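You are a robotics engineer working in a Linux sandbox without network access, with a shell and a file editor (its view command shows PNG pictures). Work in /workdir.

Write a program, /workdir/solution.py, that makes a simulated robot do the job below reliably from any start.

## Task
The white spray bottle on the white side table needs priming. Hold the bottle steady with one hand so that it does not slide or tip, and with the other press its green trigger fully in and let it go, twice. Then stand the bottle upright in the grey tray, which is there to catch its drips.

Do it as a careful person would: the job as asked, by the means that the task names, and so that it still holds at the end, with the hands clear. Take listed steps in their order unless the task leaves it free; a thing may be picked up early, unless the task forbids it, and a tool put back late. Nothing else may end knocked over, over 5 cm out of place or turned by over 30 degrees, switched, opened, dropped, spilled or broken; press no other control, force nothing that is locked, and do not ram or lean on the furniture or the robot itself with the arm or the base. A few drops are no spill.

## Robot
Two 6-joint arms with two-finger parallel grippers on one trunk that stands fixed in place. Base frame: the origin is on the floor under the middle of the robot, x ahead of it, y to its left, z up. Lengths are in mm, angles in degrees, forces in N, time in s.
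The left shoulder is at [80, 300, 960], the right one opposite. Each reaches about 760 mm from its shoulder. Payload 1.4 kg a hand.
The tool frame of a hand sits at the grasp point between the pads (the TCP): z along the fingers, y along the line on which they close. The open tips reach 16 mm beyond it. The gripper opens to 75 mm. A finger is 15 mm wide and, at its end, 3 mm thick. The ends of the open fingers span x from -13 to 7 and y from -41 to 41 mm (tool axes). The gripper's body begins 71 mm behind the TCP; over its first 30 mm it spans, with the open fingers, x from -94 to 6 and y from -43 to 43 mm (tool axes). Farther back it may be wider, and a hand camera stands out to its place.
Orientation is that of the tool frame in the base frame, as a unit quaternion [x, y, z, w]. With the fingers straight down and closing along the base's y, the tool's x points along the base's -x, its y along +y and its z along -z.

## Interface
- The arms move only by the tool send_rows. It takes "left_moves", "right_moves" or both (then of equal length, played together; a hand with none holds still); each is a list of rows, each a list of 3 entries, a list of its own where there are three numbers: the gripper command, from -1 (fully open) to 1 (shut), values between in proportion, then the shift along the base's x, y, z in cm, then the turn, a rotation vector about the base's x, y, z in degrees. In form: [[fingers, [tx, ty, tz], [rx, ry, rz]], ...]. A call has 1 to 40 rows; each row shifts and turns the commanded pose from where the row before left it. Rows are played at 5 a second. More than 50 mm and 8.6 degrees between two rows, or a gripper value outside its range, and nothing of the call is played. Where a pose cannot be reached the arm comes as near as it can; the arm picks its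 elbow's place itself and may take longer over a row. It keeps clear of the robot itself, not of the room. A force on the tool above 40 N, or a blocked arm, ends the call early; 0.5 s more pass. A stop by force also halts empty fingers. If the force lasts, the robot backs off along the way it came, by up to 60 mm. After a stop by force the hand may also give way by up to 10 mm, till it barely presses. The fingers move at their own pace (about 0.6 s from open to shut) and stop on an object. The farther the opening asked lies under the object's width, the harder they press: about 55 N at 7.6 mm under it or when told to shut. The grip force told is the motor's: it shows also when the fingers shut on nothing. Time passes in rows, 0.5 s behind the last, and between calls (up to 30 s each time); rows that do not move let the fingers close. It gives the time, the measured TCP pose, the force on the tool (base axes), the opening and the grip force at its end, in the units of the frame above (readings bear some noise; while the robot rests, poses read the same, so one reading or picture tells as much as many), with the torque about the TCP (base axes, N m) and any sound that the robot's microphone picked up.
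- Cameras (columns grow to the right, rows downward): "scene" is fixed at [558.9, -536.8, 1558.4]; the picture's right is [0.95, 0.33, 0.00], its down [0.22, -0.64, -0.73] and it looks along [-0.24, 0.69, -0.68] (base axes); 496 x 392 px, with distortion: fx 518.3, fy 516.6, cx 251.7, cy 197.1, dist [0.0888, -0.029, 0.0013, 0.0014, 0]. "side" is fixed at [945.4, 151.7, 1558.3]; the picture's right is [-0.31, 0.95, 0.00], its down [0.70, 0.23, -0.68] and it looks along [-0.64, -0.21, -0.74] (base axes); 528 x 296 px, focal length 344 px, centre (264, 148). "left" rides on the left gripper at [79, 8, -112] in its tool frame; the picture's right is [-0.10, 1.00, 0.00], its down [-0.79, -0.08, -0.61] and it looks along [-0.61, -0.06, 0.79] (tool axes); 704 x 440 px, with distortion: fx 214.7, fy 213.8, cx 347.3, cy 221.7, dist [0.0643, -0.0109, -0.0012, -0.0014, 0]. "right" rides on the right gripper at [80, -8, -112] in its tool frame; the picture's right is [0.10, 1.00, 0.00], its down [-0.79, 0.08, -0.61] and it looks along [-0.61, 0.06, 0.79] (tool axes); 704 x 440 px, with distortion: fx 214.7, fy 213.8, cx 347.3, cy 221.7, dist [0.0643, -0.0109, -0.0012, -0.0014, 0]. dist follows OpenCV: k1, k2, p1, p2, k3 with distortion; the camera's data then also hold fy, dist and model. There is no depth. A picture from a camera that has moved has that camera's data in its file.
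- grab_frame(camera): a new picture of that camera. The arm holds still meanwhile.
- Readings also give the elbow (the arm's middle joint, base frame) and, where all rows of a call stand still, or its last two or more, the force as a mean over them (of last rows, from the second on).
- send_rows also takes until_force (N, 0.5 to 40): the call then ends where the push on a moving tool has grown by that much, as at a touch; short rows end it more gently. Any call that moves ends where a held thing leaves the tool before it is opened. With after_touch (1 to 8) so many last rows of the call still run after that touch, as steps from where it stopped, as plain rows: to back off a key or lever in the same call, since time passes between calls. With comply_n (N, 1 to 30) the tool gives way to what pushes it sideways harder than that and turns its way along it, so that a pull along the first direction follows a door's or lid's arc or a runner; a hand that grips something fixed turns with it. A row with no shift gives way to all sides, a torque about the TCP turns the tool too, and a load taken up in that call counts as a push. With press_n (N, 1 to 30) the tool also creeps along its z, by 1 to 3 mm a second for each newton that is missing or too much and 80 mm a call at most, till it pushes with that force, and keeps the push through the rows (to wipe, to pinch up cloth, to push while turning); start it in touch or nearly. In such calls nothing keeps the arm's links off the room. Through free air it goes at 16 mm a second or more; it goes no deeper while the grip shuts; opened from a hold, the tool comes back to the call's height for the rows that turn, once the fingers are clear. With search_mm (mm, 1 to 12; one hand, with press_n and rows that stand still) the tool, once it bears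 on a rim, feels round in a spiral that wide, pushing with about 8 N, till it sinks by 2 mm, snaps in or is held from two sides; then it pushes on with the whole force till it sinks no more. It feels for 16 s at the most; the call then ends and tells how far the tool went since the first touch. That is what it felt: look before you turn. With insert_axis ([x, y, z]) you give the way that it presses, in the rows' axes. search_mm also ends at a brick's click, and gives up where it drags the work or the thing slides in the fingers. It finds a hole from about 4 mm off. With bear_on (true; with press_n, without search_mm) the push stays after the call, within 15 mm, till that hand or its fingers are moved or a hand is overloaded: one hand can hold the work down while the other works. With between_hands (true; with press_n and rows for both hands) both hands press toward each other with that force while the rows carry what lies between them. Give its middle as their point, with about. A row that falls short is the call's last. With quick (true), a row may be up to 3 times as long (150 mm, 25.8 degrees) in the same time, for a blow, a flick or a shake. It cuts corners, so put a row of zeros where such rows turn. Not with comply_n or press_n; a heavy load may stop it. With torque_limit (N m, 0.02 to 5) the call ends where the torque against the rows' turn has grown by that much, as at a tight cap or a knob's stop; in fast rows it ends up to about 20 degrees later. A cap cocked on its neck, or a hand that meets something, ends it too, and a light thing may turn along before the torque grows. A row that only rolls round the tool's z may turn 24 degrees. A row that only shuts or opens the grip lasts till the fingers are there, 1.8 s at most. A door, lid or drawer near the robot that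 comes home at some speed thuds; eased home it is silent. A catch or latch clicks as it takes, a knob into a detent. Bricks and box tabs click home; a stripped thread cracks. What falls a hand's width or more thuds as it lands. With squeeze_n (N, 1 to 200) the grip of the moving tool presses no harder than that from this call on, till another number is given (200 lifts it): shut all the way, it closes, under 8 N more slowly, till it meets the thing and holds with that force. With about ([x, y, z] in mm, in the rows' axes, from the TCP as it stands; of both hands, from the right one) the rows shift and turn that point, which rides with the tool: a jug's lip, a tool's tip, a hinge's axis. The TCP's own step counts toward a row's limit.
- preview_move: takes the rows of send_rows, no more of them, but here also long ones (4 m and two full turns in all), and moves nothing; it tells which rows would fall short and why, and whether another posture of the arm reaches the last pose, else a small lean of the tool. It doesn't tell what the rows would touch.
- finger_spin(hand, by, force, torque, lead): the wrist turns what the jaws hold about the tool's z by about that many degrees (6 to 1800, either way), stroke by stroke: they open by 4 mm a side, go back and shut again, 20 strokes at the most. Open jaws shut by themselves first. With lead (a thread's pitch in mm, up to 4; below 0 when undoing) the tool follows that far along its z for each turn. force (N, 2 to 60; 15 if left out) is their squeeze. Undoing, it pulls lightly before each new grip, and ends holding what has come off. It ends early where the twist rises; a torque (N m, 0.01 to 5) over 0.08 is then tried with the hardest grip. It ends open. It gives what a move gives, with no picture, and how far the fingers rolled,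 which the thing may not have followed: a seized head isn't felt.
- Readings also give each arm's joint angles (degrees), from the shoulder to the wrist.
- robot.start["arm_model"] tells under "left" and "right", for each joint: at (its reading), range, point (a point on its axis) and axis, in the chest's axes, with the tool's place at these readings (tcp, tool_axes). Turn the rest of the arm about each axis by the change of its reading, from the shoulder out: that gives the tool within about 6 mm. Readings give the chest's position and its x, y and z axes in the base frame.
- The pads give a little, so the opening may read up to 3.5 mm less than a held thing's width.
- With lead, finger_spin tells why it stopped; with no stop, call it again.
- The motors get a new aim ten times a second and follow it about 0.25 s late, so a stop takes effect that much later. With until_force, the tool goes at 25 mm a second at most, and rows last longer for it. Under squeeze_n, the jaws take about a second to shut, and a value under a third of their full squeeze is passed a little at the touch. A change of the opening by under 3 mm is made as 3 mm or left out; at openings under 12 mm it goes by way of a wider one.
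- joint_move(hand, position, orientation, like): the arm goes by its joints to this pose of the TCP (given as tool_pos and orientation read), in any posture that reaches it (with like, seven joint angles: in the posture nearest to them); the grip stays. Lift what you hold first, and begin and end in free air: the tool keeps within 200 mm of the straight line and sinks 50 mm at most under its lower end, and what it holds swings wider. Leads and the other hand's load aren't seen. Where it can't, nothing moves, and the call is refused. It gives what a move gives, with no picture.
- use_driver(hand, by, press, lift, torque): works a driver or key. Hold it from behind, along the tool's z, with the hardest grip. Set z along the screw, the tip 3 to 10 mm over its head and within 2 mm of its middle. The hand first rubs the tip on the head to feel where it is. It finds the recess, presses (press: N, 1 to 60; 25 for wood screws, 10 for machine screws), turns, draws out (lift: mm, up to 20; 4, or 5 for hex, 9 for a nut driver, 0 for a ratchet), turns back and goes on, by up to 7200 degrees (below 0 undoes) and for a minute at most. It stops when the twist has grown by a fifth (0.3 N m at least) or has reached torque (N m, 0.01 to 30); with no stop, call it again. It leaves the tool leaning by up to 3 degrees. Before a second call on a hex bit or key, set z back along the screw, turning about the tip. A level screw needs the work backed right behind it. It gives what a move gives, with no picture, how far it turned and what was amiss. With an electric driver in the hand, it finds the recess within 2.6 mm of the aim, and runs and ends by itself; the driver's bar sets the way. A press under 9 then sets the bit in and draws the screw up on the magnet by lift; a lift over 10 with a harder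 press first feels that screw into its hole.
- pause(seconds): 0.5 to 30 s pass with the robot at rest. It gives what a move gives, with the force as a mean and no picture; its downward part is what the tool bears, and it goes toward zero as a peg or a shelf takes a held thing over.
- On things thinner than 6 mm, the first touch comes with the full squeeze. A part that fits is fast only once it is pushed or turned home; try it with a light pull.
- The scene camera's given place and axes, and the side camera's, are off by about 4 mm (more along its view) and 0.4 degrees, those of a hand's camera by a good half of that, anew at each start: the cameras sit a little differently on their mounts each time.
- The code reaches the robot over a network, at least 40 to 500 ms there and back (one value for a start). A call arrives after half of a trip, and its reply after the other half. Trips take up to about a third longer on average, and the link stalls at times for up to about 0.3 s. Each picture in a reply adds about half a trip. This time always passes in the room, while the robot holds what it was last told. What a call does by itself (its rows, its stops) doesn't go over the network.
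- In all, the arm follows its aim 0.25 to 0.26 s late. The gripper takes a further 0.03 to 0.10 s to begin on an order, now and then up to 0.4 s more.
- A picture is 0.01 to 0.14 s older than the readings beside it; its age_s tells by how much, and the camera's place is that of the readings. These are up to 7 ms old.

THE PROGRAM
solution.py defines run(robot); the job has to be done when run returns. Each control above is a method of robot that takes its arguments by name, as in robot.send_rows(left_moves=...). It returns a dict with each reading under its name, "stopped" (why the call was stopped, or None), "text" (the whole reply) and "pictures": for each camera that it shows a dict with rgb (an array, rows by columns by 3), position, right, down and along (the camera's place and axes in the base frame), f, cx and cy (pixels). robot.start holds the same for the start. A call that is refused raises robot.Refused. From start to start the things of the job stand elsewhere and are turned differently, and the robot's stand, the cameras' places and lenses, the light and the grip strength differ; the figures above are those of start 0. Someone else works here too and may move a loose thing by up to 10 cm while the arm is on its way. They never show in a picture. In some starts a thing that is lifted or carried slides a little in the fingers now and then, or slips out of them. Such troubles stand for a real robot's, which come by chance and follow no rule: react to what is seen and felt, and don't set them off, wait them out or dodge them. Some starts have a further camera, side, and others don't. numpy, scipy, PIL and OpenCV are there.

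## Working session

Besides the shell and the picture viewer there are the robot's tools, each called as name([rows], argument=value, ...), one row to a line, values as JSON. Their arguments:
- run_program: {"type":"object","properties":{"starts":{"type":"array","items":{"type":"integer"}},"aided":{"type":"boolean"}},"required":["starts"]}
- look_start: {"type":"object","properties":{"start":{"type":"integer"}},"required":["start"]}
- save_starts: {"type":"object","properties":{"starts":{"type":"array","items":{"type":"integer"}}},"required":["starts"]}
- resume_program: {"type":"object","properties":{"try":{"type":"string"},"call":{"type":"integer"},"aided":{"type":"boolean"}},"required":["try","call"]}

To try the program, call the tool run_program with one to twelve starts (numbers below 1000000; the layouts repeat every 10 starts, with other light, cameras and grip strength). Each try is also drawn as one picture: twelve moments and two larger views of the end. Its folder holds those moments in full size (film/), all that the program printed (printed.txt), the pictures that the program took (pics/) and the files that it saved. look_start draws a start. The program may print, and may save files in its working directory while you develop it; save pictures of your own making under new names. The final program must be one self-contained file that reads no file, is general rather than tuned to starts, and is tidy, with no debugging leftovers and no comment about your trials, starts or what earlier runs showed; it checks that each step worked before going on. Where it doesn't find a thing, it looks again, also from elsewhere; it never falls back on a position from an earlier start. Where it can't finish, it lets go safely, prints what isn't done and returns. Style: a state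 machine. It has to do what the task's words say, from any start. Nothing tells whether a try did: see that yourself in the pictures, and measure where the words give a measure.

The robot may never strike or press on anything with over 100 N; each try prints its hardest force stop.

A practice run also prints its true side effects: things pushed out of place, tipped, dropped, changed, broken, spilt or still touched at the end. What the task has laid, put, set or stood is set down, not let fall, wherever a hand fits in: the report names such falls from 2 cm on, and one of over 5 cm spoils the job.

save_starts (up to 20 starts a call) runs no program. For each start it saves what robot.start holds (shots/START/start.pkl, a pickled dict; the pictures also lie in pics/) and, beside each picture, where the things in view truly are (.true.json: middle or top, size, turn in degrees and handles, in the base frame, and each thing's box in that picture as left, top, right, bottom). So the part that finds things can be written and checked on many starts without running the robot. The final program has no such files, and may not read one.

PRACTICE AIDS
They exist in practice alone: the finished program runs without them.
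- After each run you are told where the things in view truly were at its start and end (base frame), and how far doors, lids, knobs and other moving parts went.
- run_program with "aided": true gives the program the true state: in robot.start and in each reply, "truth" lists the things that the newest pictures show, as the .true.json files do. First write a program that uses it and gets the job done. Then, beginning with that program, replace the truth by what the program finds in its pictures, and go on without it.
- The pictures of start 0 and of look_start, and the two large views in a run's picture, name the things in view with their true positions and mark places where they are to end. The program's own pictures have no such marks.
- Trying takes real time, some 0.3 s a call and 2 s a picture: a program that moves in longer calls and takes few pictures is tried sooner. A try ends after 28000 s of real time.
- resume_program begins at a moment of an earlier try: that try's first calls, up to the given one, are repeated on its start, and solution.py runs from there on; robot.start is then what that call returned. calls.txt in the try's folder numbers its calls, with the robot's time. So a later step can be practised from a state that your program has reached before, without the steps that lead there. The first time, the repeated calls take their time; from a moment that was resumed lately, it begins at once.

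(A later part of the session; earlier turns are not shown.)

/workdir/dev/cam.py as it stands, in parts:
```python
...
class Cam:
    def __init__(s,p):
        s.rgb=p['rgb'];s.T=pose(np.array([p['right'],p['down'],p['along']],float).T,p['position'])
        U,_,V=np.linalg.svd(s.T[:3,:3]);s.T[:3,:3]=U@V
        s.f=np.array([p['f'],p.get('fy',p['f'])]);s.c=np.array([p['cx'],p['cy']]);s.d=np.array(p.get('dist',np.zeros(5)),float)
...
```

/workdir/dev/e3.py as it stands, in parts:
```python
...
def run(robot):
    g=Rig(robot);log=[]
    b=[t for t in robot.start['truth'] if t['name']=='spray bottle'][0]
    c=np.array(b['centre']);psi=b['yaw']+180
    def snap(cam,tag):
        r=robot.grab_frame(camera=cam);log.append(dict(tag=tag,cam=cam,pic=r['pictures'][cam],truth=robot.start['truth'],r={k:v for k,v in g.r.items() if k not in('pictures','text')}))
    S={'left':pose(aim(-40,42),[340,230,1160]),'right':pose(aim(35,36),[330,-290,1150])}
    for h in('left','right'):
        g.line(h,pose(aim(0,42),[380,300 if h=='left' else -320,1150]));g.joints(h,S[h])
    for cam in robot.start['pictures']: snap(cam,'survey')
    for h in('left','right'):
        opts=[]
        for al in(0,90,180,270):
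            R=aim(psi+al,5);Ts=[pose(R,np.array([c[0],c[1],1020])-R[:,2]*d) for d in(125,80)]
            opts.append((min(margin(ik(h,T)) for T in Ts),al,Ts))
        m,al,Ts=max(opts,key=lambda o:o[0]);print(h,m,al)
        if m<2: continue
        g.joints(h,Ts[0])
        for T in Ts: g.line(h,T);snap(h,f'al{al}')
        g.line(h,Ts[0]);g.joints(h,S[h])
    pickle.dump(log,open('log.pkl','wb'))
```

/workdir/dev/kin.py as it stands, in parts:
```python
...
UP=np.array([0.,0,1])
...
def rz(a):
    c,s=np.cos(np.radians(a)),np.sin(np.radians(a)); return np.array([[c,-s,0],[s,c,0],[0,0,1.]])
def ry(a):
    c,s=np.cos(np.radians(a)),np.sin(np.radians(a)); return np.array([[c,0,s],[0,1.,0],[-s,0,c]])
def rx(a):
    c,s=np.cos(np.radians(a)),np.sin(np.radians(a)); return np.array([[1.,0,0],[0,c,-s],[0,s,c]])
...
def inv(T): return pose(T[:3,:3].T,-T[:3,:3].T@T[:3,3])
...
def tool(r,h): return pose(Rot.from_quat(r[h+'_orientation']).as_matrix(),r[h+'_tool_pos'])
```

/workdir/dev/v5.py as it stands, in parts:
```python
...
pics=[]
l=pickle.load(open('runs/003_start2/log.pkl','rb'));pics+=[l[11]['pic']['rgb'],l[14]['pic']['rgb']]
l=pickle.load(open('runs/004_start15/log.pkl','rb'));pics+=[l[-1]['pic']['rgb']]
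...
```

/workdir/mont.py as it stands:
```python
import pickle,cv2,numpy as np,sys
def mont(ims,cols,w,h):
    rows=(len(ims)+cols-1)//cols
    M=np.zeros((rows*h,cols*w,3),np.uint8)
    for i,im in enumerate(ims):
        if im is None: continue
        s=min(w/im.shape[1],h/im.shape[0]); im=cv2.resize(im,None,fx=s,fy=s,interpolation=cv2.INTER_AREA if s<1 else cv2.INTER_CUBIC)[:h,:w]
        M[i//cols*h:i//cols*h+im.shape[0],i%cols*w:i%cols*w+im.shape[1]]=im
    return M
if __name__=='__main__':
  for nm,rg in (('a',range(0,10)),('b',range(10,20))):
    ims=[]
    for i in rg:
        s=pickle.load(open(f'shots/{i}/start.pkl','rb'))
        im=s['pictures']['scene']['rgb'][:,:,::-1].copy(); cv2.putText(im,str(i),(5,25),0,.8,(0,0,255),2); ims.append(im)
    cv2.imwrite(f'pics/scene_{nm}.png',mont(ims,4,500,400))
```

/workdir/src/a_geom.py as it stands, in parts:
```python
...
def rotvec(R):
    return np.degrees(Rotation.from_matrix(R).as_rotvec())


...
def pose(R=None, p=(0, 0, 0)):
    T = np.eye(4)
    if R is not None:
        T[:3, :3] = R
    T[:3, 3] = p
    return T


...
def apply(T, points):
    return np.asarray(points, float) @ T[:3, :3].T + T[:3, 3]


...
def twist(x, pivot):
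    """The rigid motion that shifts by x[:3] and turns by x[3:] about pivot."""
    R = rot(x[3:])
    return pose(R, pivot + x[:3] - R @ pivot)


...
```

View /workdir/pics/a.png

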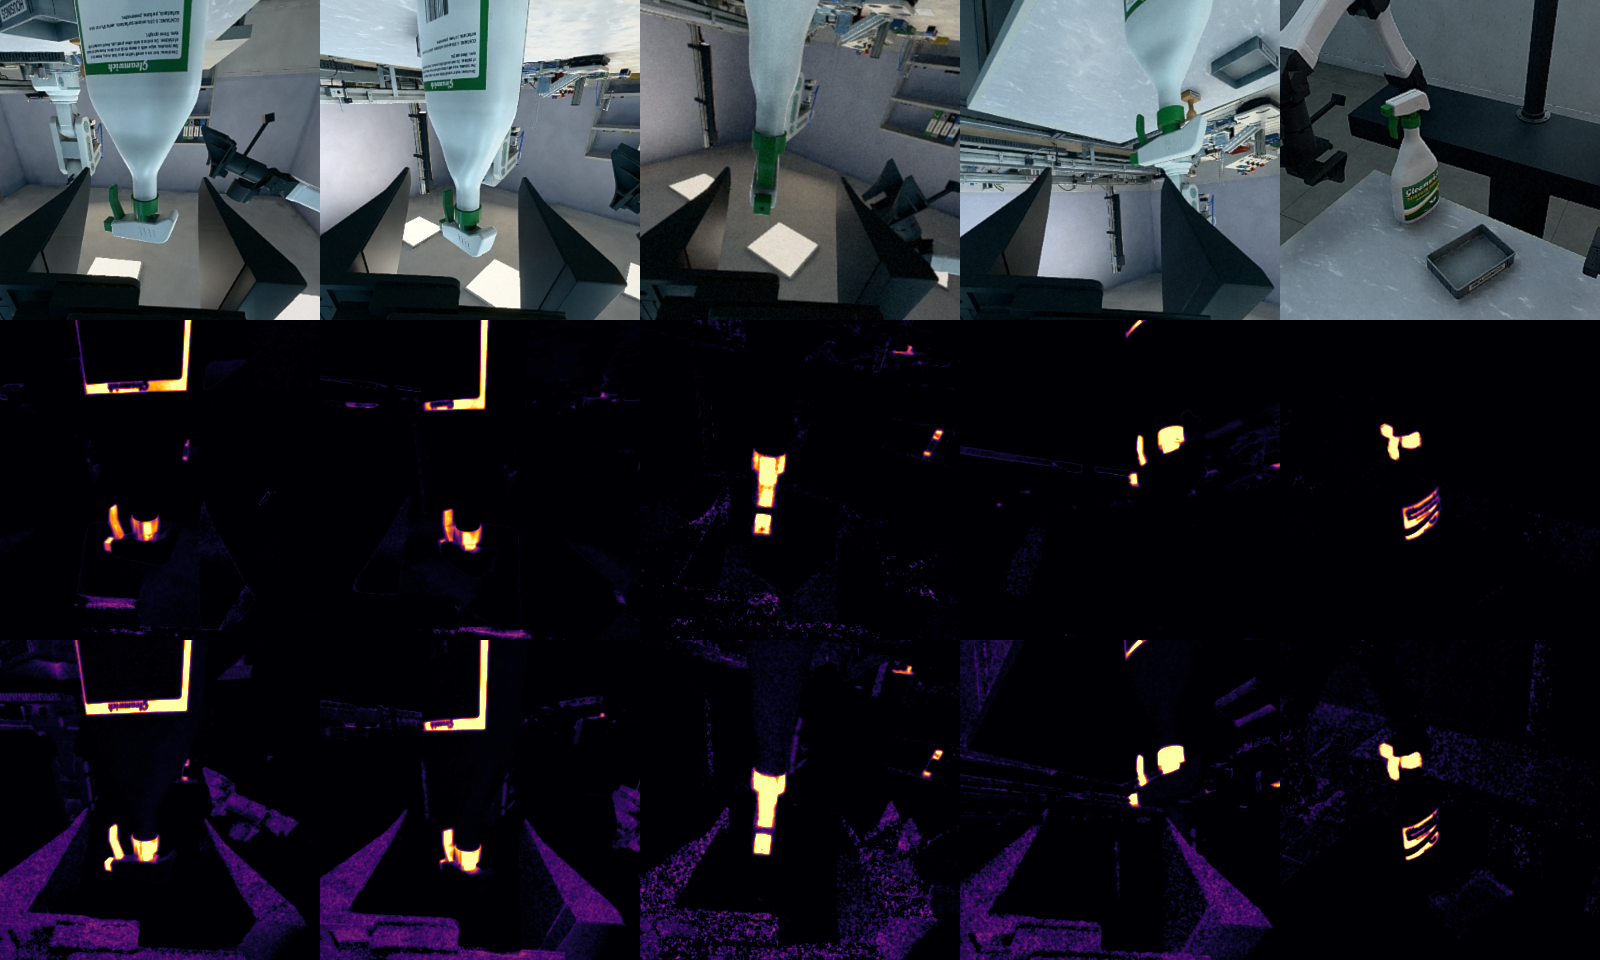

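```bash
cd /workdir; cat > src/b_arm.py <<'E'
# ---------------------------------------------------------------- the arms

HANDS = ("left", "right")
ARM_BASE = {"left": np.array([60.0, 300.0, 960.0]), "right": np.array([60.0, -300.0, 960.0])}
SHOULDER, UPPER_ARM, FOREARM = (20, 0, 0), (0, 0, 264), (-60, 0, 245)
WRIST, WRIST_TO_TCP = (0, 0, 74), (44, 0, 166.3)
JOINT_LOW = np.array([-148.0, -88.0, 24.0, -88.0, -88.0, -118.0])
JOINT_HIGH = np.array([148.0, 118.0, 175.0, 88.0, 88.0, 118.0])
FULL_OPENING = 75.0


def other(hand):
    return HANDS[1 - HANDS.index(hand)]


def link_frames(hand, q):
    """Frames of the upper arm, forearm, wrist link and tool at joint angles q."""
    upper = pose(rz(q[0]), ARM_BASE[hand]) @ pose(ry(q[1]), SHOULDER)
    fore = upper @ pose(ry(q[2]), UPPER_ARM)
    wrist = fore @ pose(ry(q[3]), FOREARM)
    return upper, fore, wrist, wrist @ pose(rx(q[4]) @ rz(q[5]), WRIST) @ pose(p=WRIST_TO_TCP)


def joints_for(hand, T):
    """Elbow-up joint angles for a tool pose, or None where it is out of reach."""
    w = apply(T, -np.array(WRIST_TO_TCP)) - ARM_BASE[hand]
    swing = np.degrees(np.arctan2(w[1], w[0]))
    M = rz(-swing) @ T[:3, :3]
    lean = (np.arctan2(M[0, 2], M[2, 2]) + 1) % (2 * np.pi) - 1
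    out = np.hypot(w[0], w[1]) - SHOULDER[0] - WRIST[2] * np.sin(lean)
    up = w[2] - WRIST[2] * np.cos(lean)
    a, b = norm(UPPER_ARM), norm(FOREARM)
    cosine = (out ** 2 + up ** 2 - a ** 2 - b ** 2) / (2 * a * b)
    if abs(cosine) >= 1:
        return None
    bend = np.arccos(cosine)
    shoulder = np.arctan2(out, up) - np.arctan2(b * np.sin(bend), a + b * np.cos(bend))
    elbow = bend - np.arctan2(FOREARM[0], FOREARM[2])
    return np.r_[swing, np.degrees([shoulder, elbow, lean - shoulder - elbow,
                                    np.arcsin(np.clip(-M[1, 2], -1, 1)),
                                    np.arctan2(M[1, 0], M[1, 1])])]


def joint_room(hand, *poses):
    """Degrees left to the nearest joint limit over these tool poses; below 0 is out of reach."""
    room = np.inf
    for T in poses:
        q = joints_for(hand, T)
        if q is None:
            return -90.0
        room = min(room, (q - JOINT_LOW).min(), (JOINT_HIGH - q).min())
    return room


def read_tool(readings, hand):
    return pose(Rotation.from_quat(readings[hand + "_orientation"]).as_matrix(),
                readings[hand + "_tool_pos"])


def read_joints(readings, hand):
    q = np.delete(np.array(readings[hand + "_joint angles"], float), 2) - [0, 0, 0, 0, 90, 0]
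    side = 1 if hand == "left" else -1
    return q * [-side, 1, 1, 1, -side, -side]


E
cat > src/c_shapes.py <<'E'
# ---------------------------------------------------------------- shapes

WHITE, GREEN, DARK = 1, 2, 3
TABLE_TOP = 820.0

# The bottle's frame: origin under its middle, x toward the nozzle, z up.
# Sections of its body: height, half length, half width, squareness.
BOTTLE_SECTIONS = [(0, 47, 24, 2.6), (6, 52.5, 28, 2.6), (100, 53, 29, 2.6), (114, 49.6, 27.1, 2.6),
                   (129, 42, 22.9, 2.5), (145, 33.5, 20.4, 2.4), (161, 24.9, 20.8, 2.2),
                   (180, 15.3, 15.3, 2), (190.5, 13.7, 13.7, 2), (210, 13.7, 13.7, 2)]
# Collar and stem: radius, bottom, top.
BOTTLE_ROUNDS = [(16.2, 210, 228.3), (10.9, 228.3, 240)]
# Flat parts: colour, half width, outline in x and z.
BOTTLE_SLABS = [
    (WHITE, 11.3, [(-16.9, 238.2), (43.7, 248.5), (43.7, 269.5), (-19.8, 269.5), (-31.4, 262.4)]),
    (WHITE, 11.3, [(-16.9, 238.2), (-31.4, 262.4), (-39.5, 232.4), (-33.7, 227.7)]),
    (GREEN, 7.2, [(43.7, 254), (57.5, 254), (57.5, 268.7), (43.7, 268.7)])]
TRIGGER_SLABS = [(GREEN, 6.1, [(31.1, 247), (40.1, 248), (46.5, 222.7), (39.6, 222.7)]),
                 (GREEN, 6.1, [(38.5, 203), (43.7, 203), (46.5, 222.7), (39.6, 222.7)])]
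TRIGGER_PIVOT, TRIGGER_TRAVEL = np.array([35.5, 0.0, 248.0]), 20.0
# Labels: side, half length, top.
BOTTLE_LABELS = [(1, 49, 101.4), (-1, 45.2, 88.5)]
TRAY_OUTSIDE, TRAY_INSIDE, TRAY_HEIGHT, TRAY_FLOOR = (67.5, 47.5), (63.5, 43.5), 28.0, 3.0
# Sections of a finger in the tool frame: z, x from, x to, thickness.
FINGER_SECTIONS = [(16, -6, 4, 2.5), (0, -20, 5, 4.5), (-20, -37, 6, 8), (-40, -54, 7, 15),
                   (-57, -98, 7, 22), (-70, -98, 7, 22)]


def oval(z, a, b, squareness=2.0, count=32):
    t = np.linspace(0, 2 * np.pi, count, endpoint=False)
    r = (abs(np.cos(t)) ** squareness + abs(np.sin(t)) ** squareness) ** (-1 / squareness)
    return np.stack([a * r * np.cos(t), b * r * np.sin(t), np.full(count, float(z))], 1)


def rod(radius, bottom, top, count=32):
    return np.r_[oval(bottom, radius, radius, count=count), oval(top, radius, radius, count=count)]


def slab(half_width, outline):
    return np.array([(x, y, z) for x, z in outline for y in (-half_width, half_width)], float)


def skin(pieces, spacing):
    """Points spread over the surfaces of convex pieces."""
    points = []
    for corners in pieces:
        for a, b, c in corners[ConvexHull(corners).simplices]:
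            n = int(max(norm(b - a), norm(c - b), norm(a - c)) / spacing) + 1
            u, v = np.triu_indices(n + 1)
            points.append(a + np.outer(u / n, b - a) + np.outer(1 - v / n, c - a))
    points = np.concatenate(points)
    return points[np.unique(np.round(points / (0.7 * spacing)), axis=0, return_index=True)[1]]


class Shape:
    """Convex pieces with a colour each, and the borders of green prints on them."""

    def __init__(self, pieces, prints=(), seen_above=-np.inf):
        self.pieces = pieces          # (corners, colour)
        self.prints = prints          # (start, end, surface normal, direction away from the green)
        self.seen_above = seen_above  # the outline below this z isn't used
        self.corners = np.concatenate([corners for corners, _ in pieces])

    @functools.cached_property
    def skin(self):
        return skin([corners for corners, _ in self.pieces], 3.0)

    @functools.cached_property
    def tree(self):
        return cKDTree(self.skin)


def trigger_pose(angle):
    return twist(np.array([0, 0, 0, 0, angle, 0.0]), TRIGGER_PIVOT)


def label_borders():
    _, a, b, n = BOTTLE_SECTIONS[2]
    borders = []
    for side, half, top in BOTTLE_LABELS:
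        x = np.linspace(-half, half, 13)
        y = side * b * (1 - abs(x / a) ** n) ** (1 / n)
        rim = np.stack([x, y, np.full(13, top)], 1)
        normals = np.sign(rim) * abs(rim / [a, b, 1]) ** (n - 1) / [a, b, np.inf]
        normals /= norm(normals, axis=1)[:, None]
        borders += [(rim[k], rim[k + 1], (normals[k] + normals[k + 1]) / 2, UP) for k in range(12)]
        borders += [(rim[k], rim[k] * [1, 1, 0], normals[k],
                     np.cross(normals[k], UP) * side * np.sign(x[k])) for k in (0, 12)]
    return borders


@functools.cache
def bottle_shape(trigger=0.0):
    rings = [oval(*section) for section in BOTTLE_SECTIONS]
    pieces = [(np.r_[low, high], WHITE) for low, high in zip(rings, rings[1:])]
    pieces += [(rod(*size), GREEN) for size in BOTTLE_ROUNDS]
    pieces += [(slab(*size), colour) for colour, *size in BOTTLE_SLABS]
    pieces += [(apply(trigger_pose(trigger), slab(*size)), colour) for colour, *size in TRIGGER_SLABS]
    return Shape(pieces, label_borders(), seen_above=TRAY_HEIGHT + 4)


@functools.cache
def tray_shape():
    corner = 5.0
    middles = box(*[(corner - half, half - corner) for half in TRAY_OUTSIDE], [0])
    return Shape([(np.concatenate([rod(corner, 0, TRAY_HEIGHT, 12) + m for m in middles]), DARK)])


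def finger_pieces(opening):
    return [np.concatenate([box((x0, x1), side * (opening / 2 + np.array([0, thick])), [z])
                            for z, x0, x1, thick in sections])
            for side in (-1, 1) for sections in zip(FINGER_SECTIONS, FINGER_SECTIONS[1:])]


PALM_PIECES = [box((-98, 7), (-43, 43), (-88, -66)),           # slides of the fingers
               box((-98, -70), (-22, 22), (-120, -88)),
               rod(30, -196, -88, 12) + (-44, 0, 0),           # motor
               box((-15, 75), (-13, 13), (-124, -112)),        # camera stalk
               box((72, 101), (-21, 21), (-135, -106))]        # camera
LINK_PIECES = [[box((-42, 42), (-42, 42), (-35, 300))],
               [box((-98, -20), (-40, 40), (-40, 280)), box((-40, 40), (-45, 45), (-40, 40))],
               [box((-38, 38), (-40, 40), (-35, 45)), box((-105, -30), (-32, 32), (20, 106))]]
PALM_SKIN = skin(PALM_PIECES, 12.0)
LINK_SKINS = [skin(pieces, 24.0) for pieces in LINK_PIECES]


@functools.cache
def hand_skin(opening):
    return np.r_[skin(finger_pieces(opening), 5.0), PALM_SKIN]


def arm_skin(hand, q, opening):
    *links, tool = link_frames(hand, q)
    return np.concatenate([apply(tool, hand_skin(round(opening)))]
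                          + [apply(T, points) for T, points in zip(links, LINK_SKINS)])


E
cat > src/d_vision.py <<'E'
# ---------------------------------------------------------------- vision

FIXED_CAMERA_DOUBT = np.array([5.0, 5.0, 5.0, 0.4, 0.4, 0.4])
HAND_DOUBT = np.array([10.0, 10.0, 12.0, 3.0, 3.0, 3.0])
STANDING = np.array([60.0, 60.0, 1.0, 0.1, 0.1, 25.0])  # freedom of a thing that stands
LOOSE = np.array([30.0, 30.0, 30.0, 8.0, 8.0, 12.0])    # freedom of a thing that is carried
PINNED = np.full(6, 0.01)


def sample(image, uv):
    """Interpolated image values at pixel places of any shape; 0 outside the picture."""
    uv = np.asarray(uv, np.float32)
    rows = uv.reshape(-1, uv.shape[-2], 2)
    values = np.concatenate([cv2.remap(image, rows[i:i + 30000], None, cv2.INTER_LINEAR)
                             for i in range(0, len(rows), 30000)])
    return values.reshape(uv.shape[:-1] + image.shape[2:])


def greenness(rgb):
    return (rgb[..., 1] - np.maximum(rgb[..., 0], rgb[..., 2])) / (rgb.sum(-1) + 30)


def paint(mask, uv, value):
    cv2.fillConvexPoly(mask, np.round(cv2.convexHull(uv.astype(np.float32)) * 16).astype(np.int32),
                       value, shift=4)


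def grown(mask, pixels):
    return cv2.dilate(mask, np.ones((2 * pixels + 1, 2 * pixels + 1), np.uint8))


class Thing:
    """A shape, where it is believed to be, and how freely a fit may move it."""

    def __init__(self, shape, T, doubt=STANDING):
        self.shape, self.T, self.doubt = shape, T, doubt


class View:
    """A picture. Its camera truly is at error @ read; a fit estimates that error."""

    def __init__(self, name, picture, readings):
        self.name, self.readings = name, readings
        self.image = cv2.GaussianBlur(picture["rgb"].astype(np.float32), (0, 0), 0.6)
        self.size = np.array(self.image.shape[1::-1])
        self.green = np.clip((greenness(self.image) - 0.015) / 0.1, 0, 1)
        self.light = self.image.mean(-1)
        self.focal = np.array([picture["f"], picture.get("fy", picture["f"])])
        self.centre = np.array([picture["cx"], picture["cy"]])
        self.dist = np.array(picture.get("dist", np.zeros(5)), float)
        axes = np.array([picture["right"], picture["down"], picture["along"]], float).T
        self.read = pose(Rotation.from_matrix(axes).as_matrix(), picture["position"])
        self.error = np.eye(4)
        self.hidden = np.zeros(self.light.shape, np.uint8)
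        self.pivot, self.doubt = self.read[:3, 3], FIXED_CAMERA_DOUBT
        if name in HANDS:
            self.tool = read_tool(readings, name)
            self.pivot, self.doubt = self.tool[:3, 3], HAND_DOUBT
            self.settle_on_fingers()

    @property
    def T(self):
        return self.error @ self.read

    def pixels(self, points):
        """Pixel places of points in the camera's frame."""
        z = np.maximum(points[..., 2], 5.0)
        x, y = points[..., 0] / z, points[..., 1] / z
        k1, k2, p1, p2, k3 = self.dist
        r2 = np.minimum(x * x + y * y, 4.5)
        gain = 1 + r2 * (k1 + r2 * (k2 + r2 * k3))
        return np.stack([x * gain + 2 * p1 * x * y + p2 * (r2 + 2 * x * x),
                         y * gain + 2 * p2 * x * y + p1 * (r2 + 2 * y * y)], -1) * self.focal + self.centre

    def project(self, points):
        return self.pixels(apply(inv(self.T), points))

    def on_plane(self, uv, height):
        """Where the rays through these pixels meet a level plane."""
        K = np.array([[self.focal[0], 0, self.centre[0]], [0, self.focal[1], self.centre[1]], [0, 0, 1]])
        xy = cv2.undistortPoints(np.asarray(uv, float).reshape(-1, 1, 2), K, self.dist)[:, 0]
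        rays = np.c_[xy, np.ones(len(xy))] @ self.T[:3, :3].T
        reach = (height - self.T[2, 3]) / np.where(abs(rays[:, 2]) < 1e-6, 1e-6, rays[:, 2])
        return self.T[:3, 3] + rays * np.where(reach > 0, reach, 1e6)[:, None]

    def settle_on_fingers(self):
        """Correct the hand camera's mount by where its own fingers show."""
        pieces = finger_pieces(self.readings[self.name + "_grip_width"])
        fingers = Thing(Shape([(p, DARK) for p in pieces], seen_above=-45), self.tool, PINNED)
        doubt, self.doubt = self.doubt, np.array([1.5, 1.5, 1.5, 0.2, 0.2, 0.2])
        fit([self], [fingers], (5, 4, 3, 2))
        self.read, self.error, self.doubt = self.T, np.eye(4), doubt

    def hide_robot(self, point):
        """Mark the pixels where an arm may cover what lies at point."""
        self.hidden[:] = 0
        far = norm(point - self.read[:3, 3]) + 30
        for hand in HANDS:
            *links, tool = link_frames(hand, read_joints(self.readings, hand))
            pieces = finger_pieces(self.readings[hand + "_grip_width"])
            if hand == self.name:
                pieces = [apply(self.tool, p) for p in pieces + PALM_PIECES[:2]]
            else:
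                pieces = [apply(tool, p) for p in pieces + PALM_PIECES]
                pieces += [apply(T, p) for T, group in zip(links, LINK_PIECES) for p in group]
            mask = np.zeros_like(self.hidden)
            for corners in pieces:
                seen = apply(inv(self.read), corners)
                if seen[:, 2].min() > 15 and (hand == self.name or norm(seen.mean(0)) < far):
                    paint(mask, self.pixels(seen), 1)
            self.hidden |= grown(mask, 3)

    def shows(self, uv, cover=None):
        """Which of these pixel places lie in the picture, uncovered."""
        inside = ((uv > 4) & (uv < self.size - 5)).all(-1)
        u, v = np.moveaxis(np.clip(np.round(uv), 0, self.size - 1).astype(int), -1, 0)
        return inside & ((self.hidden if cover is None else cover)[v, u] == 0)


class Outline:
    """The visible edges of a thing in a view: base-frame points, pixel normals and kinds."""

    def __init__(self, view, thing, in_front=(), spacing=3.0):
        to_camera = inv(view.T) @ thing.T
        colours = np.zeros_like(view.hidden)
        edges = []
        for corners, colour in sorted(thing.shape.pieces,
                                      key=lambda p: -norm(apply(to_camera, p[0].mean(0)))):
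            seen = apply(to_camera, corners)
            if seen[:, 2].min() > 10:
                uv = view.pixels(seen)
                paint(colours, uv, colour)
                hull = corners[cv2.convexHull(uv.astype(np.float32), returnPoints=False)[:, 0]]
                edges.append(np.c_[hull, np.roll(hull, -1, 0), np.full(len(hull), colour)])
        eye = inv(to_camera)[:3, 3]
        for a, b, normal, away in thing.shape.prints:
            if normal @ (eye - a) > 0.3 * norm(eye - a):
                edges.append([np.r_[a, b, 0] if np.cross(b - a, away) @ normal > 0 else np.r_[b, a, 0]])
        edges = np.concatenate(edges + [np.zeros((1, 7))])
        steps = view.pixels(apply(to_camera, edges[:, 3:6])) - view.pixels(apply(to_camera, edges[:, :3]))
        lengths = np.clip(norm(steps, axis=1), 1e-6, 600)
        ends = np.cumsum(lengths)
        along = np.arange(spacing / 2, ends[-1], spacing)
        k = np.searchsorted(ends, along)
        t = ((ends[k] - along) / lengths[k])[:, None]
        local, kind = edges[k, :3] * t + edges[k, 3:6] * (1 - t), edges[k, 6]
        uv = view.pixels(apply(to_camera, local))
        normals = steps[k, ::-1] * [1, -1] / norm(steps[k], axis=1)[:, None]
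        inner, outer = (colours[tuple(np.clip(np.round(uv + d * normals), 0, view.size - 1).astype(int).T[::-1])]
                        for d in (-1.5, 2.0))
        cover = view.hidden.copy()
        for blocker in in_front:
            mask = np.zeros_like(cover)
            for corners, _ in blocker.shape.pieces:
                paint(mask, view.project(apply(blocker.T, corners)), 1)
            cover |= grown(mask, 4)
        keep = np.where(kind == 0, (inner == WHITE) & (outer == WHITE), (inner == kind) & (outer != kind))
        keep &= view.shows(uv, cover) & (local[:, 2] > thing.shape.seen_above)
        self.view, self.local, self.uv = view, local[keep], uv[keep]
        self.points = apply(thing.T, self.local)
        self.normals = np.where((outer == GREEN)[:, None], -normals, normals)[keep]
        self.kind = np.where((kind == 0) | (outer == GREEN), GREEN, kind)[keep]

    def __len__(self):
        return len(self.kind)

    def evidence(self, uv, gap=2.0):
        """How much the picture looks like these edges, were they at uv: about 1 each if so."""
        view, inside, outside = self.view, uv - gap * self.normals, uv + gap * self.normals
        green_in, green_out = sample(view.green, inside), sample(view.green, outside)
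        light_in, light_out = sample(view.light, inside), sample(view.light, outside)
        contrast = (light_out - light_in) / (np.maximum(light_in, light_out) + 10)
        white = np.clip(abs(contrast) / 0.2, 0, 1) * np.clip((light_in - 45) / 40, 0, 1) * (1 - green_out)
        dark = np.clip(contrast / 0.25, -1, 1)
        return np.select([self.kind == GREEN, self.kind == WHITE], [green_in - green_out, white], dark) \
            * view.shows(uv)

    def score(self, motions, gap=2.0, white=0.3):
        """Summed evidence for each rigid motion of the thing."""
        if not len(self):
            return np.zeros(len(motions))
        M = inv(self.view.T) @ motions
        weights = np.where(self.kind == WHITE, white, 1.0)
        return np.concatenate([
            self.evidence(self.view.pixels(self.points @ part[:, :3, :3].transpose(0, 2, 1)
                                           + part[:, None, :3, 3]), gap) @ weights
            for part in np.array_split(M, len(M) * len(self) // 200000 + 1)])

    def only(self, which):
        part = copy.copy(self)
        for field in ("local", "uv", "points", "normals", "kind"):
            setattr(part, field, getattr(self, field)[which])
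        return part

    def find(self, reach):
        """Per point: how far along its normal the matching edge lies (px), and a weight."""
        steps = np.arange(-reach - 1, reach + 1.1, 0.5)
        uv = self.uv + steps[:, None, None] * self.normals
        colours = sample(self.view.image, uv)
        slope = norm(colours[2:] - colours[:-2], axis=-1)
        peak = (slope[1:-1] >= slope[:-2]) & (slope[1:-1] >= slope[2:])
        match = np.clip(self.evidence(uv[2:-2]) * 1.5, 0, 1) * np.clip(slope[1:-1] / 12, 0, 1) * peak
        best = np.argmax(match * slope[1:-1] ** 0.4 * np.exp(-0.5 * (steps[2:-2, None] / reach) ** 2), 0)
        each = np.arange(len(self))
        before, at, after = slope[best, each], slope[best + 1, each], slope[best + 2, each]
        fine = 0.25 * np.clip((after - before) / np.maximum(2 * at - before - after, 1e-3), -1, 1)
        return steps[best + 2] + fine, match[best, each] * np.where(self.kind == WHITE, 0.5, 1.0)

    def support(self, kind=None):
        """The share of these edges that the picture confirms to within about a pixel."""
        part = self if kind is None else self.only(self.kind == kind)
        if len(part) < 4:
            return 0.0
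        offset, weight = part.find(2.5)
        return float(np.mean((abs(offset) < 1.3) & (weight > 0.2)))


def departure(T, prior, pivot):
    """The twist about pivot that carries prior to T."""
    D = T @ inv(prior)
    return np.r_[apply(D, pivot) - pivot, rotvec(D[:3, :3])]


def fit(views, things, reaches=(8, 6, 5, 4, 3, 2.5, 2.5), priors=None):
    """Move things and cameras, each within its doubt, till the outlines lie on the pictures' edges.

    A thing may hide those listed after it. Returns the covariance of the things' twists."""
    priors = priors or [thing.T for thing in things] + [view.error for view in views]
    stiffness = np.concatenate([item.doubt for item in things + views]) ** -2.0
    for reach in reaches:
        states = [thing.T for thing in things] + [view.error for view in views]
        pivots = [thing.T[:3, 3] for thing in things] + [view.pivot for view in views]
        A = np.diag(stiffness)
        b = -stiffness * np.concatenate([departure(*x) for x in zip(states, priors, pivots)])
        for (i, thing), (j, view) in itertools.product(enumerate(things), enumerate(views, len(things))):
            outline = Outline(view, thing, things[:i])
            if len(outline) < 4:
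                continue
            offset, weight = outline.find(reach)
            weight = 0.5 * weight / (1 + (offset / (0.3 * reach)) ** 2)
            slopes = np.stack([((view.project(outline.points + 0.1 * axis) - outline.uv)
                                * outline.normals).sum(1) / 0.1 for axis in np.eye(3)], 1)
            J = np.zeros((len(outline), len(b)))
            for k, sign in ((i, 1), (j, -1)):
                J[:, 6 * k:6 * k + 6] = sign * np.c_[slopes, np.radians(np.cross(outline.points - pivots[k], slopes))]
            A += J.T @ (J * weight[:, None])
            b += J.T @ (weight * offset)
        moves = [twist(x, pivot) for x, pivot in zip(np.linalg.solve(A, b).reshape(-1, 6), pivots)]
        for thing, move in zip(things, moves):
            thing.T = move @ thing.T
        for view, move in zip(views, moves[len(things):]):
            view.error = move @ view.error
    return np.linalg.inv(A)[:6 * len(things), :6 * len(things)]


E
cat > src/_head.py <<'E'
"""Prime the spray bottle and stand it in the tray."""
import copy
import functools
import itertools

import cv2
import numpy as np
from scipy.spatial import ConvexHull, cKDTree
from scipy.spatial.transform import Rotation

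E
cat > dev/base.py <<'E'
import sys,json,pickle,time,glob,os; sys.path.insert(0,'/workdir')
from mont import mont
for _f in ['/workdir/src/_head.py']+sorted(glob.glob('/workdir/src/[a-z]_*.py')): exec(compile(open(_f).read(),_f,'exec'))
np.set_printoptions(precision=1,suppress=True,linewidth=190)
def thing(tr,n,key='centre'): return [t for t in tr if t['name']==n and key in t][0]
def true_bottle(tr):
    b=thing(tr,'spray bottle');R=rz(b['yaw']+180)
    return pose(R,np.array(b['centre'])+R@[-2.3,0,-135])
def true_tray(tr):
    b=thing(tr,'housing tray');return pose(rz(b['yaw']),np.array(b['centre'])-[0,0,14])
def start_truth(i): return sum([json.load(open(f))['things'] for f in glob.glob(f'/workdir/shots/{i}/pics/*.true.json')],[])
def draw(view,things,S=3,flip=True,pad=12,full=False):
    os_=[Outline(view,t,things[:i]) for i,t in enumerate(things)];os_=[o for o in os_ if len(o)]
    q=np.concatenate([o.uv for o in os_]) if os_ and not full else np.array([[0,0],view.size])
    lo=np.maximum(q.min(0)-pad,0).astype(int);hi=(q.max(0)+pad).astype(int)
    im=view.image[lo[1]:hi[1],lo[0]:hi[0],::-1].astype(np.uint8).copy()
    h=view.hidden[lo[1]:hi[1],lo[0]:hi[0]];im[(h>0)&(cv2.erode(h,np.ones((3,3),np.uint8))==0)]=(255,80,0)
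    im=cv2.resize(im,None,fx=S,fy=S,interpolation=cv2.INTER_CUBIC)
    for o in os_:
        off,w=o.find(2.5)
        for u,ok in zip((o.uv-lo+.5)*S-.5,(abs(off)<1.3)&(w>.2)): cv2.circle(im,tuple(np.round(u).astype(int)),max(1,S//2),(0,0,255) if ok else (0,255,255),-1)
    return im[::-1,::-1].copy() if flip and view.name in HANDS else im
E
cat > dev/fingerfit.py <<'E'
exec(open('/workdir/dev/base.py').read())
S=[pickle.load(open(f'shots/{i}/start.pkl','rb')) for i in range(20)]
print(abs(link_frames('left',read_joints(S[7],'left'))[3]-read_tool(S[7],'left')).max(),abs(link_frames('right',read_joints(S[5],'right'))[3]-read_tool(S[5],'right')).max())
l=pickle.load(open('runs/003_start2/log.pkl','rb'))
for k,h in((27,'left'),(27,'right'),(10,'right')): print(read_joints(l[k]['r'],h),joints_for(h,read_tool(l[k]['r'],h)))
items=[(h,s['pictures'][h],s) for s in S for h in HANDS]
for f in glob.glob('runs/004*/log.pkl'): items+=[(x['cam'],x['pic'],x['r']) for x in pickle.load(open(f,'rb')) if x['cam'] in HANDS]
t=time.time();V=[View(*it) for it in items];print((time.time()-t)/len(V))
D=[];res=[]
for v,it in zip(V,items):
    d=(inv(v.tool)@v.read)[:3,3];d0=apply(inv(v.tool),it[1]['position']);D.append(np.r_[v.name=='left',d,d-d0])
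    fg=Thing(Shape([(p,DARK) for p in finger_pieces(v.readings[v.name+'_grip_width'])],seen_above=-45),v.tool)
    o=Outline(v,fg);off,w=o.find(4);res.append(np.c_[o.local,off,w])
D=np.array(D)
for k in(0,1): print(D[D[:,0]==k].mean(0),D[D[:,0]==k].std(0))
R=np.concatenate(res);R=R[R[:,4]>.3]
for z in(15.9,12,6,0,-6,-12,-18,-24,-30,-36,-42):
    m=abs(R[:,2]-z)<(3 if z<15 else .2)
    print(z,[round(float(np.median(R[m&c&s,3])),2) for c in(R[:,0]<0,R[:,0]>=0) for s in (R[:,1]<0,R[:,1]>0) if (m&c&s).any()])
ims=[draw(v,[Thing(Shape([(p,DARK) for p in finger_pieces(75)],seen_above=-45),v.tool)],3) for v in (V[0],V[1],V[50],V[61])]
cv2.imwrite('pics/a.png',mont(ims,2,800,400))
E
python3 dev/fingerfit.py
```

```text
0.22778662737357536 0.3026686799437357
[-16.9 -14.2 119.5 -14.4  63.3  90.7] [-16.9 -14.2 119.4 -14.3  63.3  90.8]
[ 22.   -4.4  80.7  54.9 -40.3 -29.1] [ 22.   -4.4  80.6  54.9 -40.4 -29.2]
[ -2.4  35.7  50.3  76.5 -64.2 -71.5] [ -2.4  35.7  50.4  76.5 -64.2 -71.5]
0.2210160281923082
[   0.    76.6   -7.4 -111.1   -2.4    0.9    1.1] [0.  1.4 1.  1.5 1.3 1.1 1.7]
[   1.    76.5    7.6 -111.2   -2.8    0.1    0.9] [0.  1.4 0.9 1.7 1.4 0.9 1.6]
15.9 [-0.13, -0.04, -0.59, -0.63]
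12 [0.25, 0.35, -0.29, -0.41]
6 [0.22, 0.42, -0.3, -0.34]
0 [0.37, 0.48, -0.35, -0.42]
-6 [-0.19, -0.06, -0.67, -0.8]
-12 [-0.57, -0.5, -1.0, -1.04]
-18 [-0.96, -0.82, -0.03, -0.14]
-24 [-1.47, -1.39, 0.21, 0.17]
-30 [-1.89, -1.82, 0.21, 0.21]
-36 [-2.37, -2.2, 0.28, 0.22]
-42 [-2.43, -2.51, 0.43, 0.36]
```

View /workdir/pics/a.png

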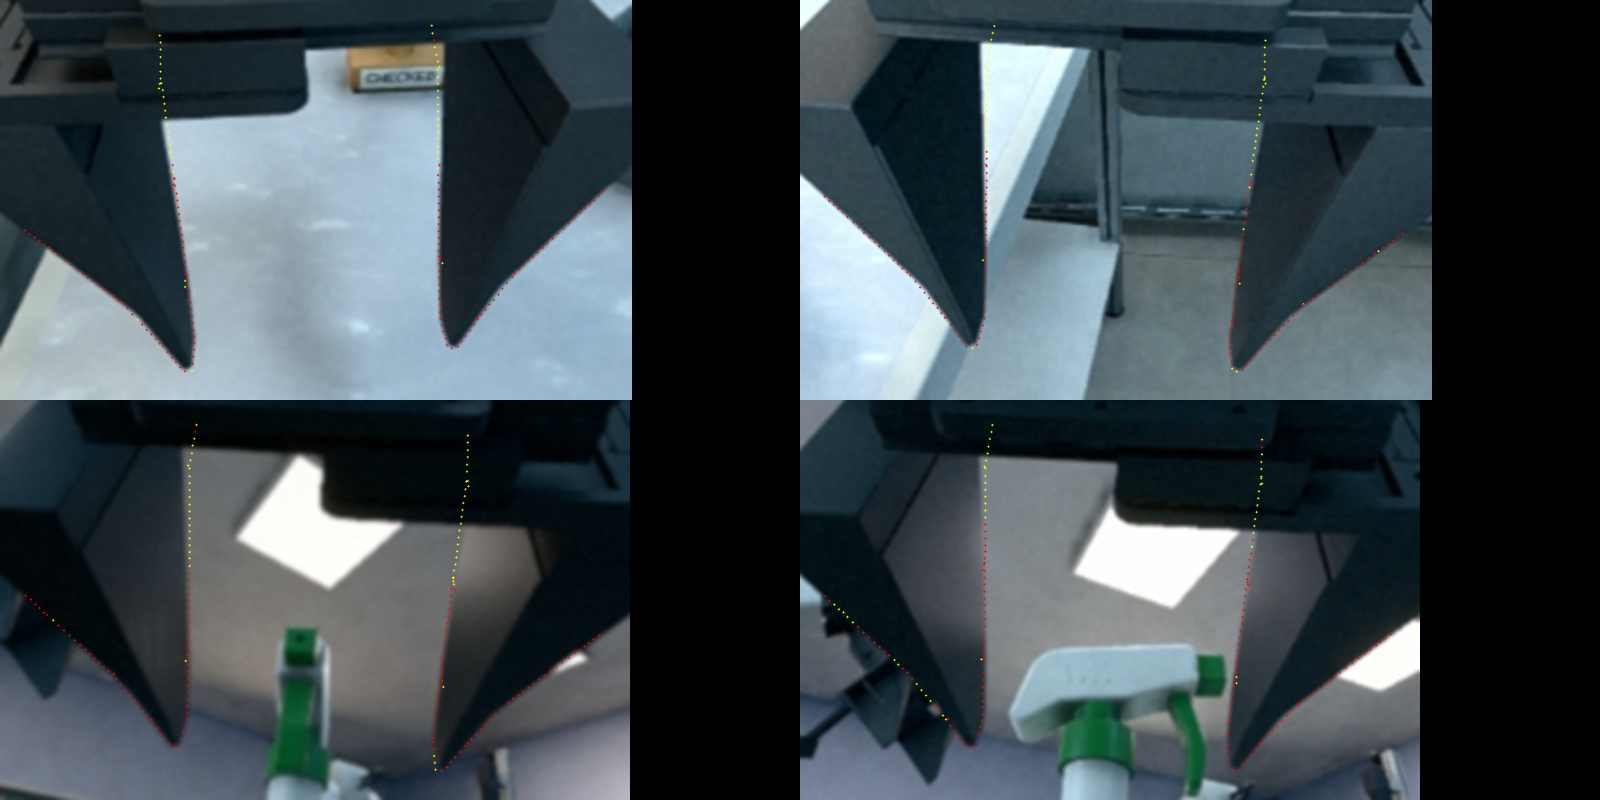

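```bash
cd /workdir; cat > dev/fingerfit2.py <<'E'
exec(open('/workdir/dev/base.py').read())
S=[pickle.load(open(f'shots/{i}/start.pkl','rb')) for i in range(20)]
items=[(h,s['pictures'][h],s) for s in S for h in HANDS]
F=np.array([(16, -3.5, 6.5, 2.5), (0, -17, 6.5, 4), (-14, -28, 6.5, 6), (-40, -46, 6.5, 15),(-57, -98, 6.5, 22), (-70, -98, 6.5, 22)],float)
for it in range(5):
    FINGER_SECTIONS=[tuple(r) for r in F]
    V=[View(*it) for it in items];A=[];b=[];D=[]
    for v,it in zip(V,items):
        d=(inv(v.tool)@v.read)[:3,3];D.append(d-apply(inv(v.tool),it[1]['position']))
        fg=Thing(Shape([(p,DARK) for p in finger_pieces(75)],seen_above=-32),v.tool)
        o=Outline(v,fg);off,w=o.find(4)
        G=np.stack([((v.project(o.points+.1*ax)-o.uv)*o.normals).sum(1)/.1 for ax in v.tool[:3,:3].T],1)
        W=np.stack([np.interp(o.local[:,2],F[::-1,0],np.eye(6)[k][::-1]) for k in range(4)],1)
        lo=(np.interp(o.local[:,2],F[::-1,0],F[::-1,1])+.5>o.local[:,0]);outer=abs(o.local[:,1])>38.5
        A.append(np.c_[W*(G[:,0]*lo)[:,None],W*(G[:,1]*np.sign(o.local[:,1])*outer)[:,None]]*w[:,None]);b.append(off*w)
    A=np.concatenate(A);b=np.concatenate(b);x=np.linalg.solve(A.T@A+np.eye(8)*3,A.T@b);F[:4,1]+=x[:4];F[:4,3]+=x[4:]
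    print(np.mean(D,0),np.std(D,0),np.sqrt((b**2).mean()),F[:4].ravel())
E
python3 dev/fingerfit2.py
```

```text
[-1.7  0.6 -0.7] [1.7 1.2 1.8] 0.9242074212017242 [ 16.   -3.2   6.5   0.7   0.  -18.9   6.5   3.6 -14.  -27.7   6.5   5.7 -40.  -44.8   6.5  15.9]
[-1.8  0.6 -0.6] [1.8 1.3 1.9] 0.6565403313842175 [ 16.   -3.    6.5   0.1   0.  -19.1   6.5   3.5 -14.  -27.7   6.5   5.7 -40.  -44.6   6.5  16. ]
[-1.7  0.6 -0.5] [1.9 1.3 1.9] 0.6273990309493216 [ 16.   -3.    6.5   0.1   0.  -19.2   6.5   3.5 -14.  -27.7   6.5   5.7 -40.  -44.6   6.5  16. ]
[-1.8  0.6 -0.5] [1.9 1.3 1.9] 0.6263472537973481 [ 16.   -3.1   6.5   0.1   0.  -19.2   6.5   3.5 -14.  -27.8   6.5   5.6 -40.  -44.6   6.5  16. ]
[-1.8  0.6 -0.5] [1.9 1.3 1.9] 0.6249011454317498 [ 16.   -3.2   6.5  -0.    0.  -19.3   6.5   3.5 -14.  -27.8   6.5   5.6 -40.  -44.7   6.5  15.9]
```

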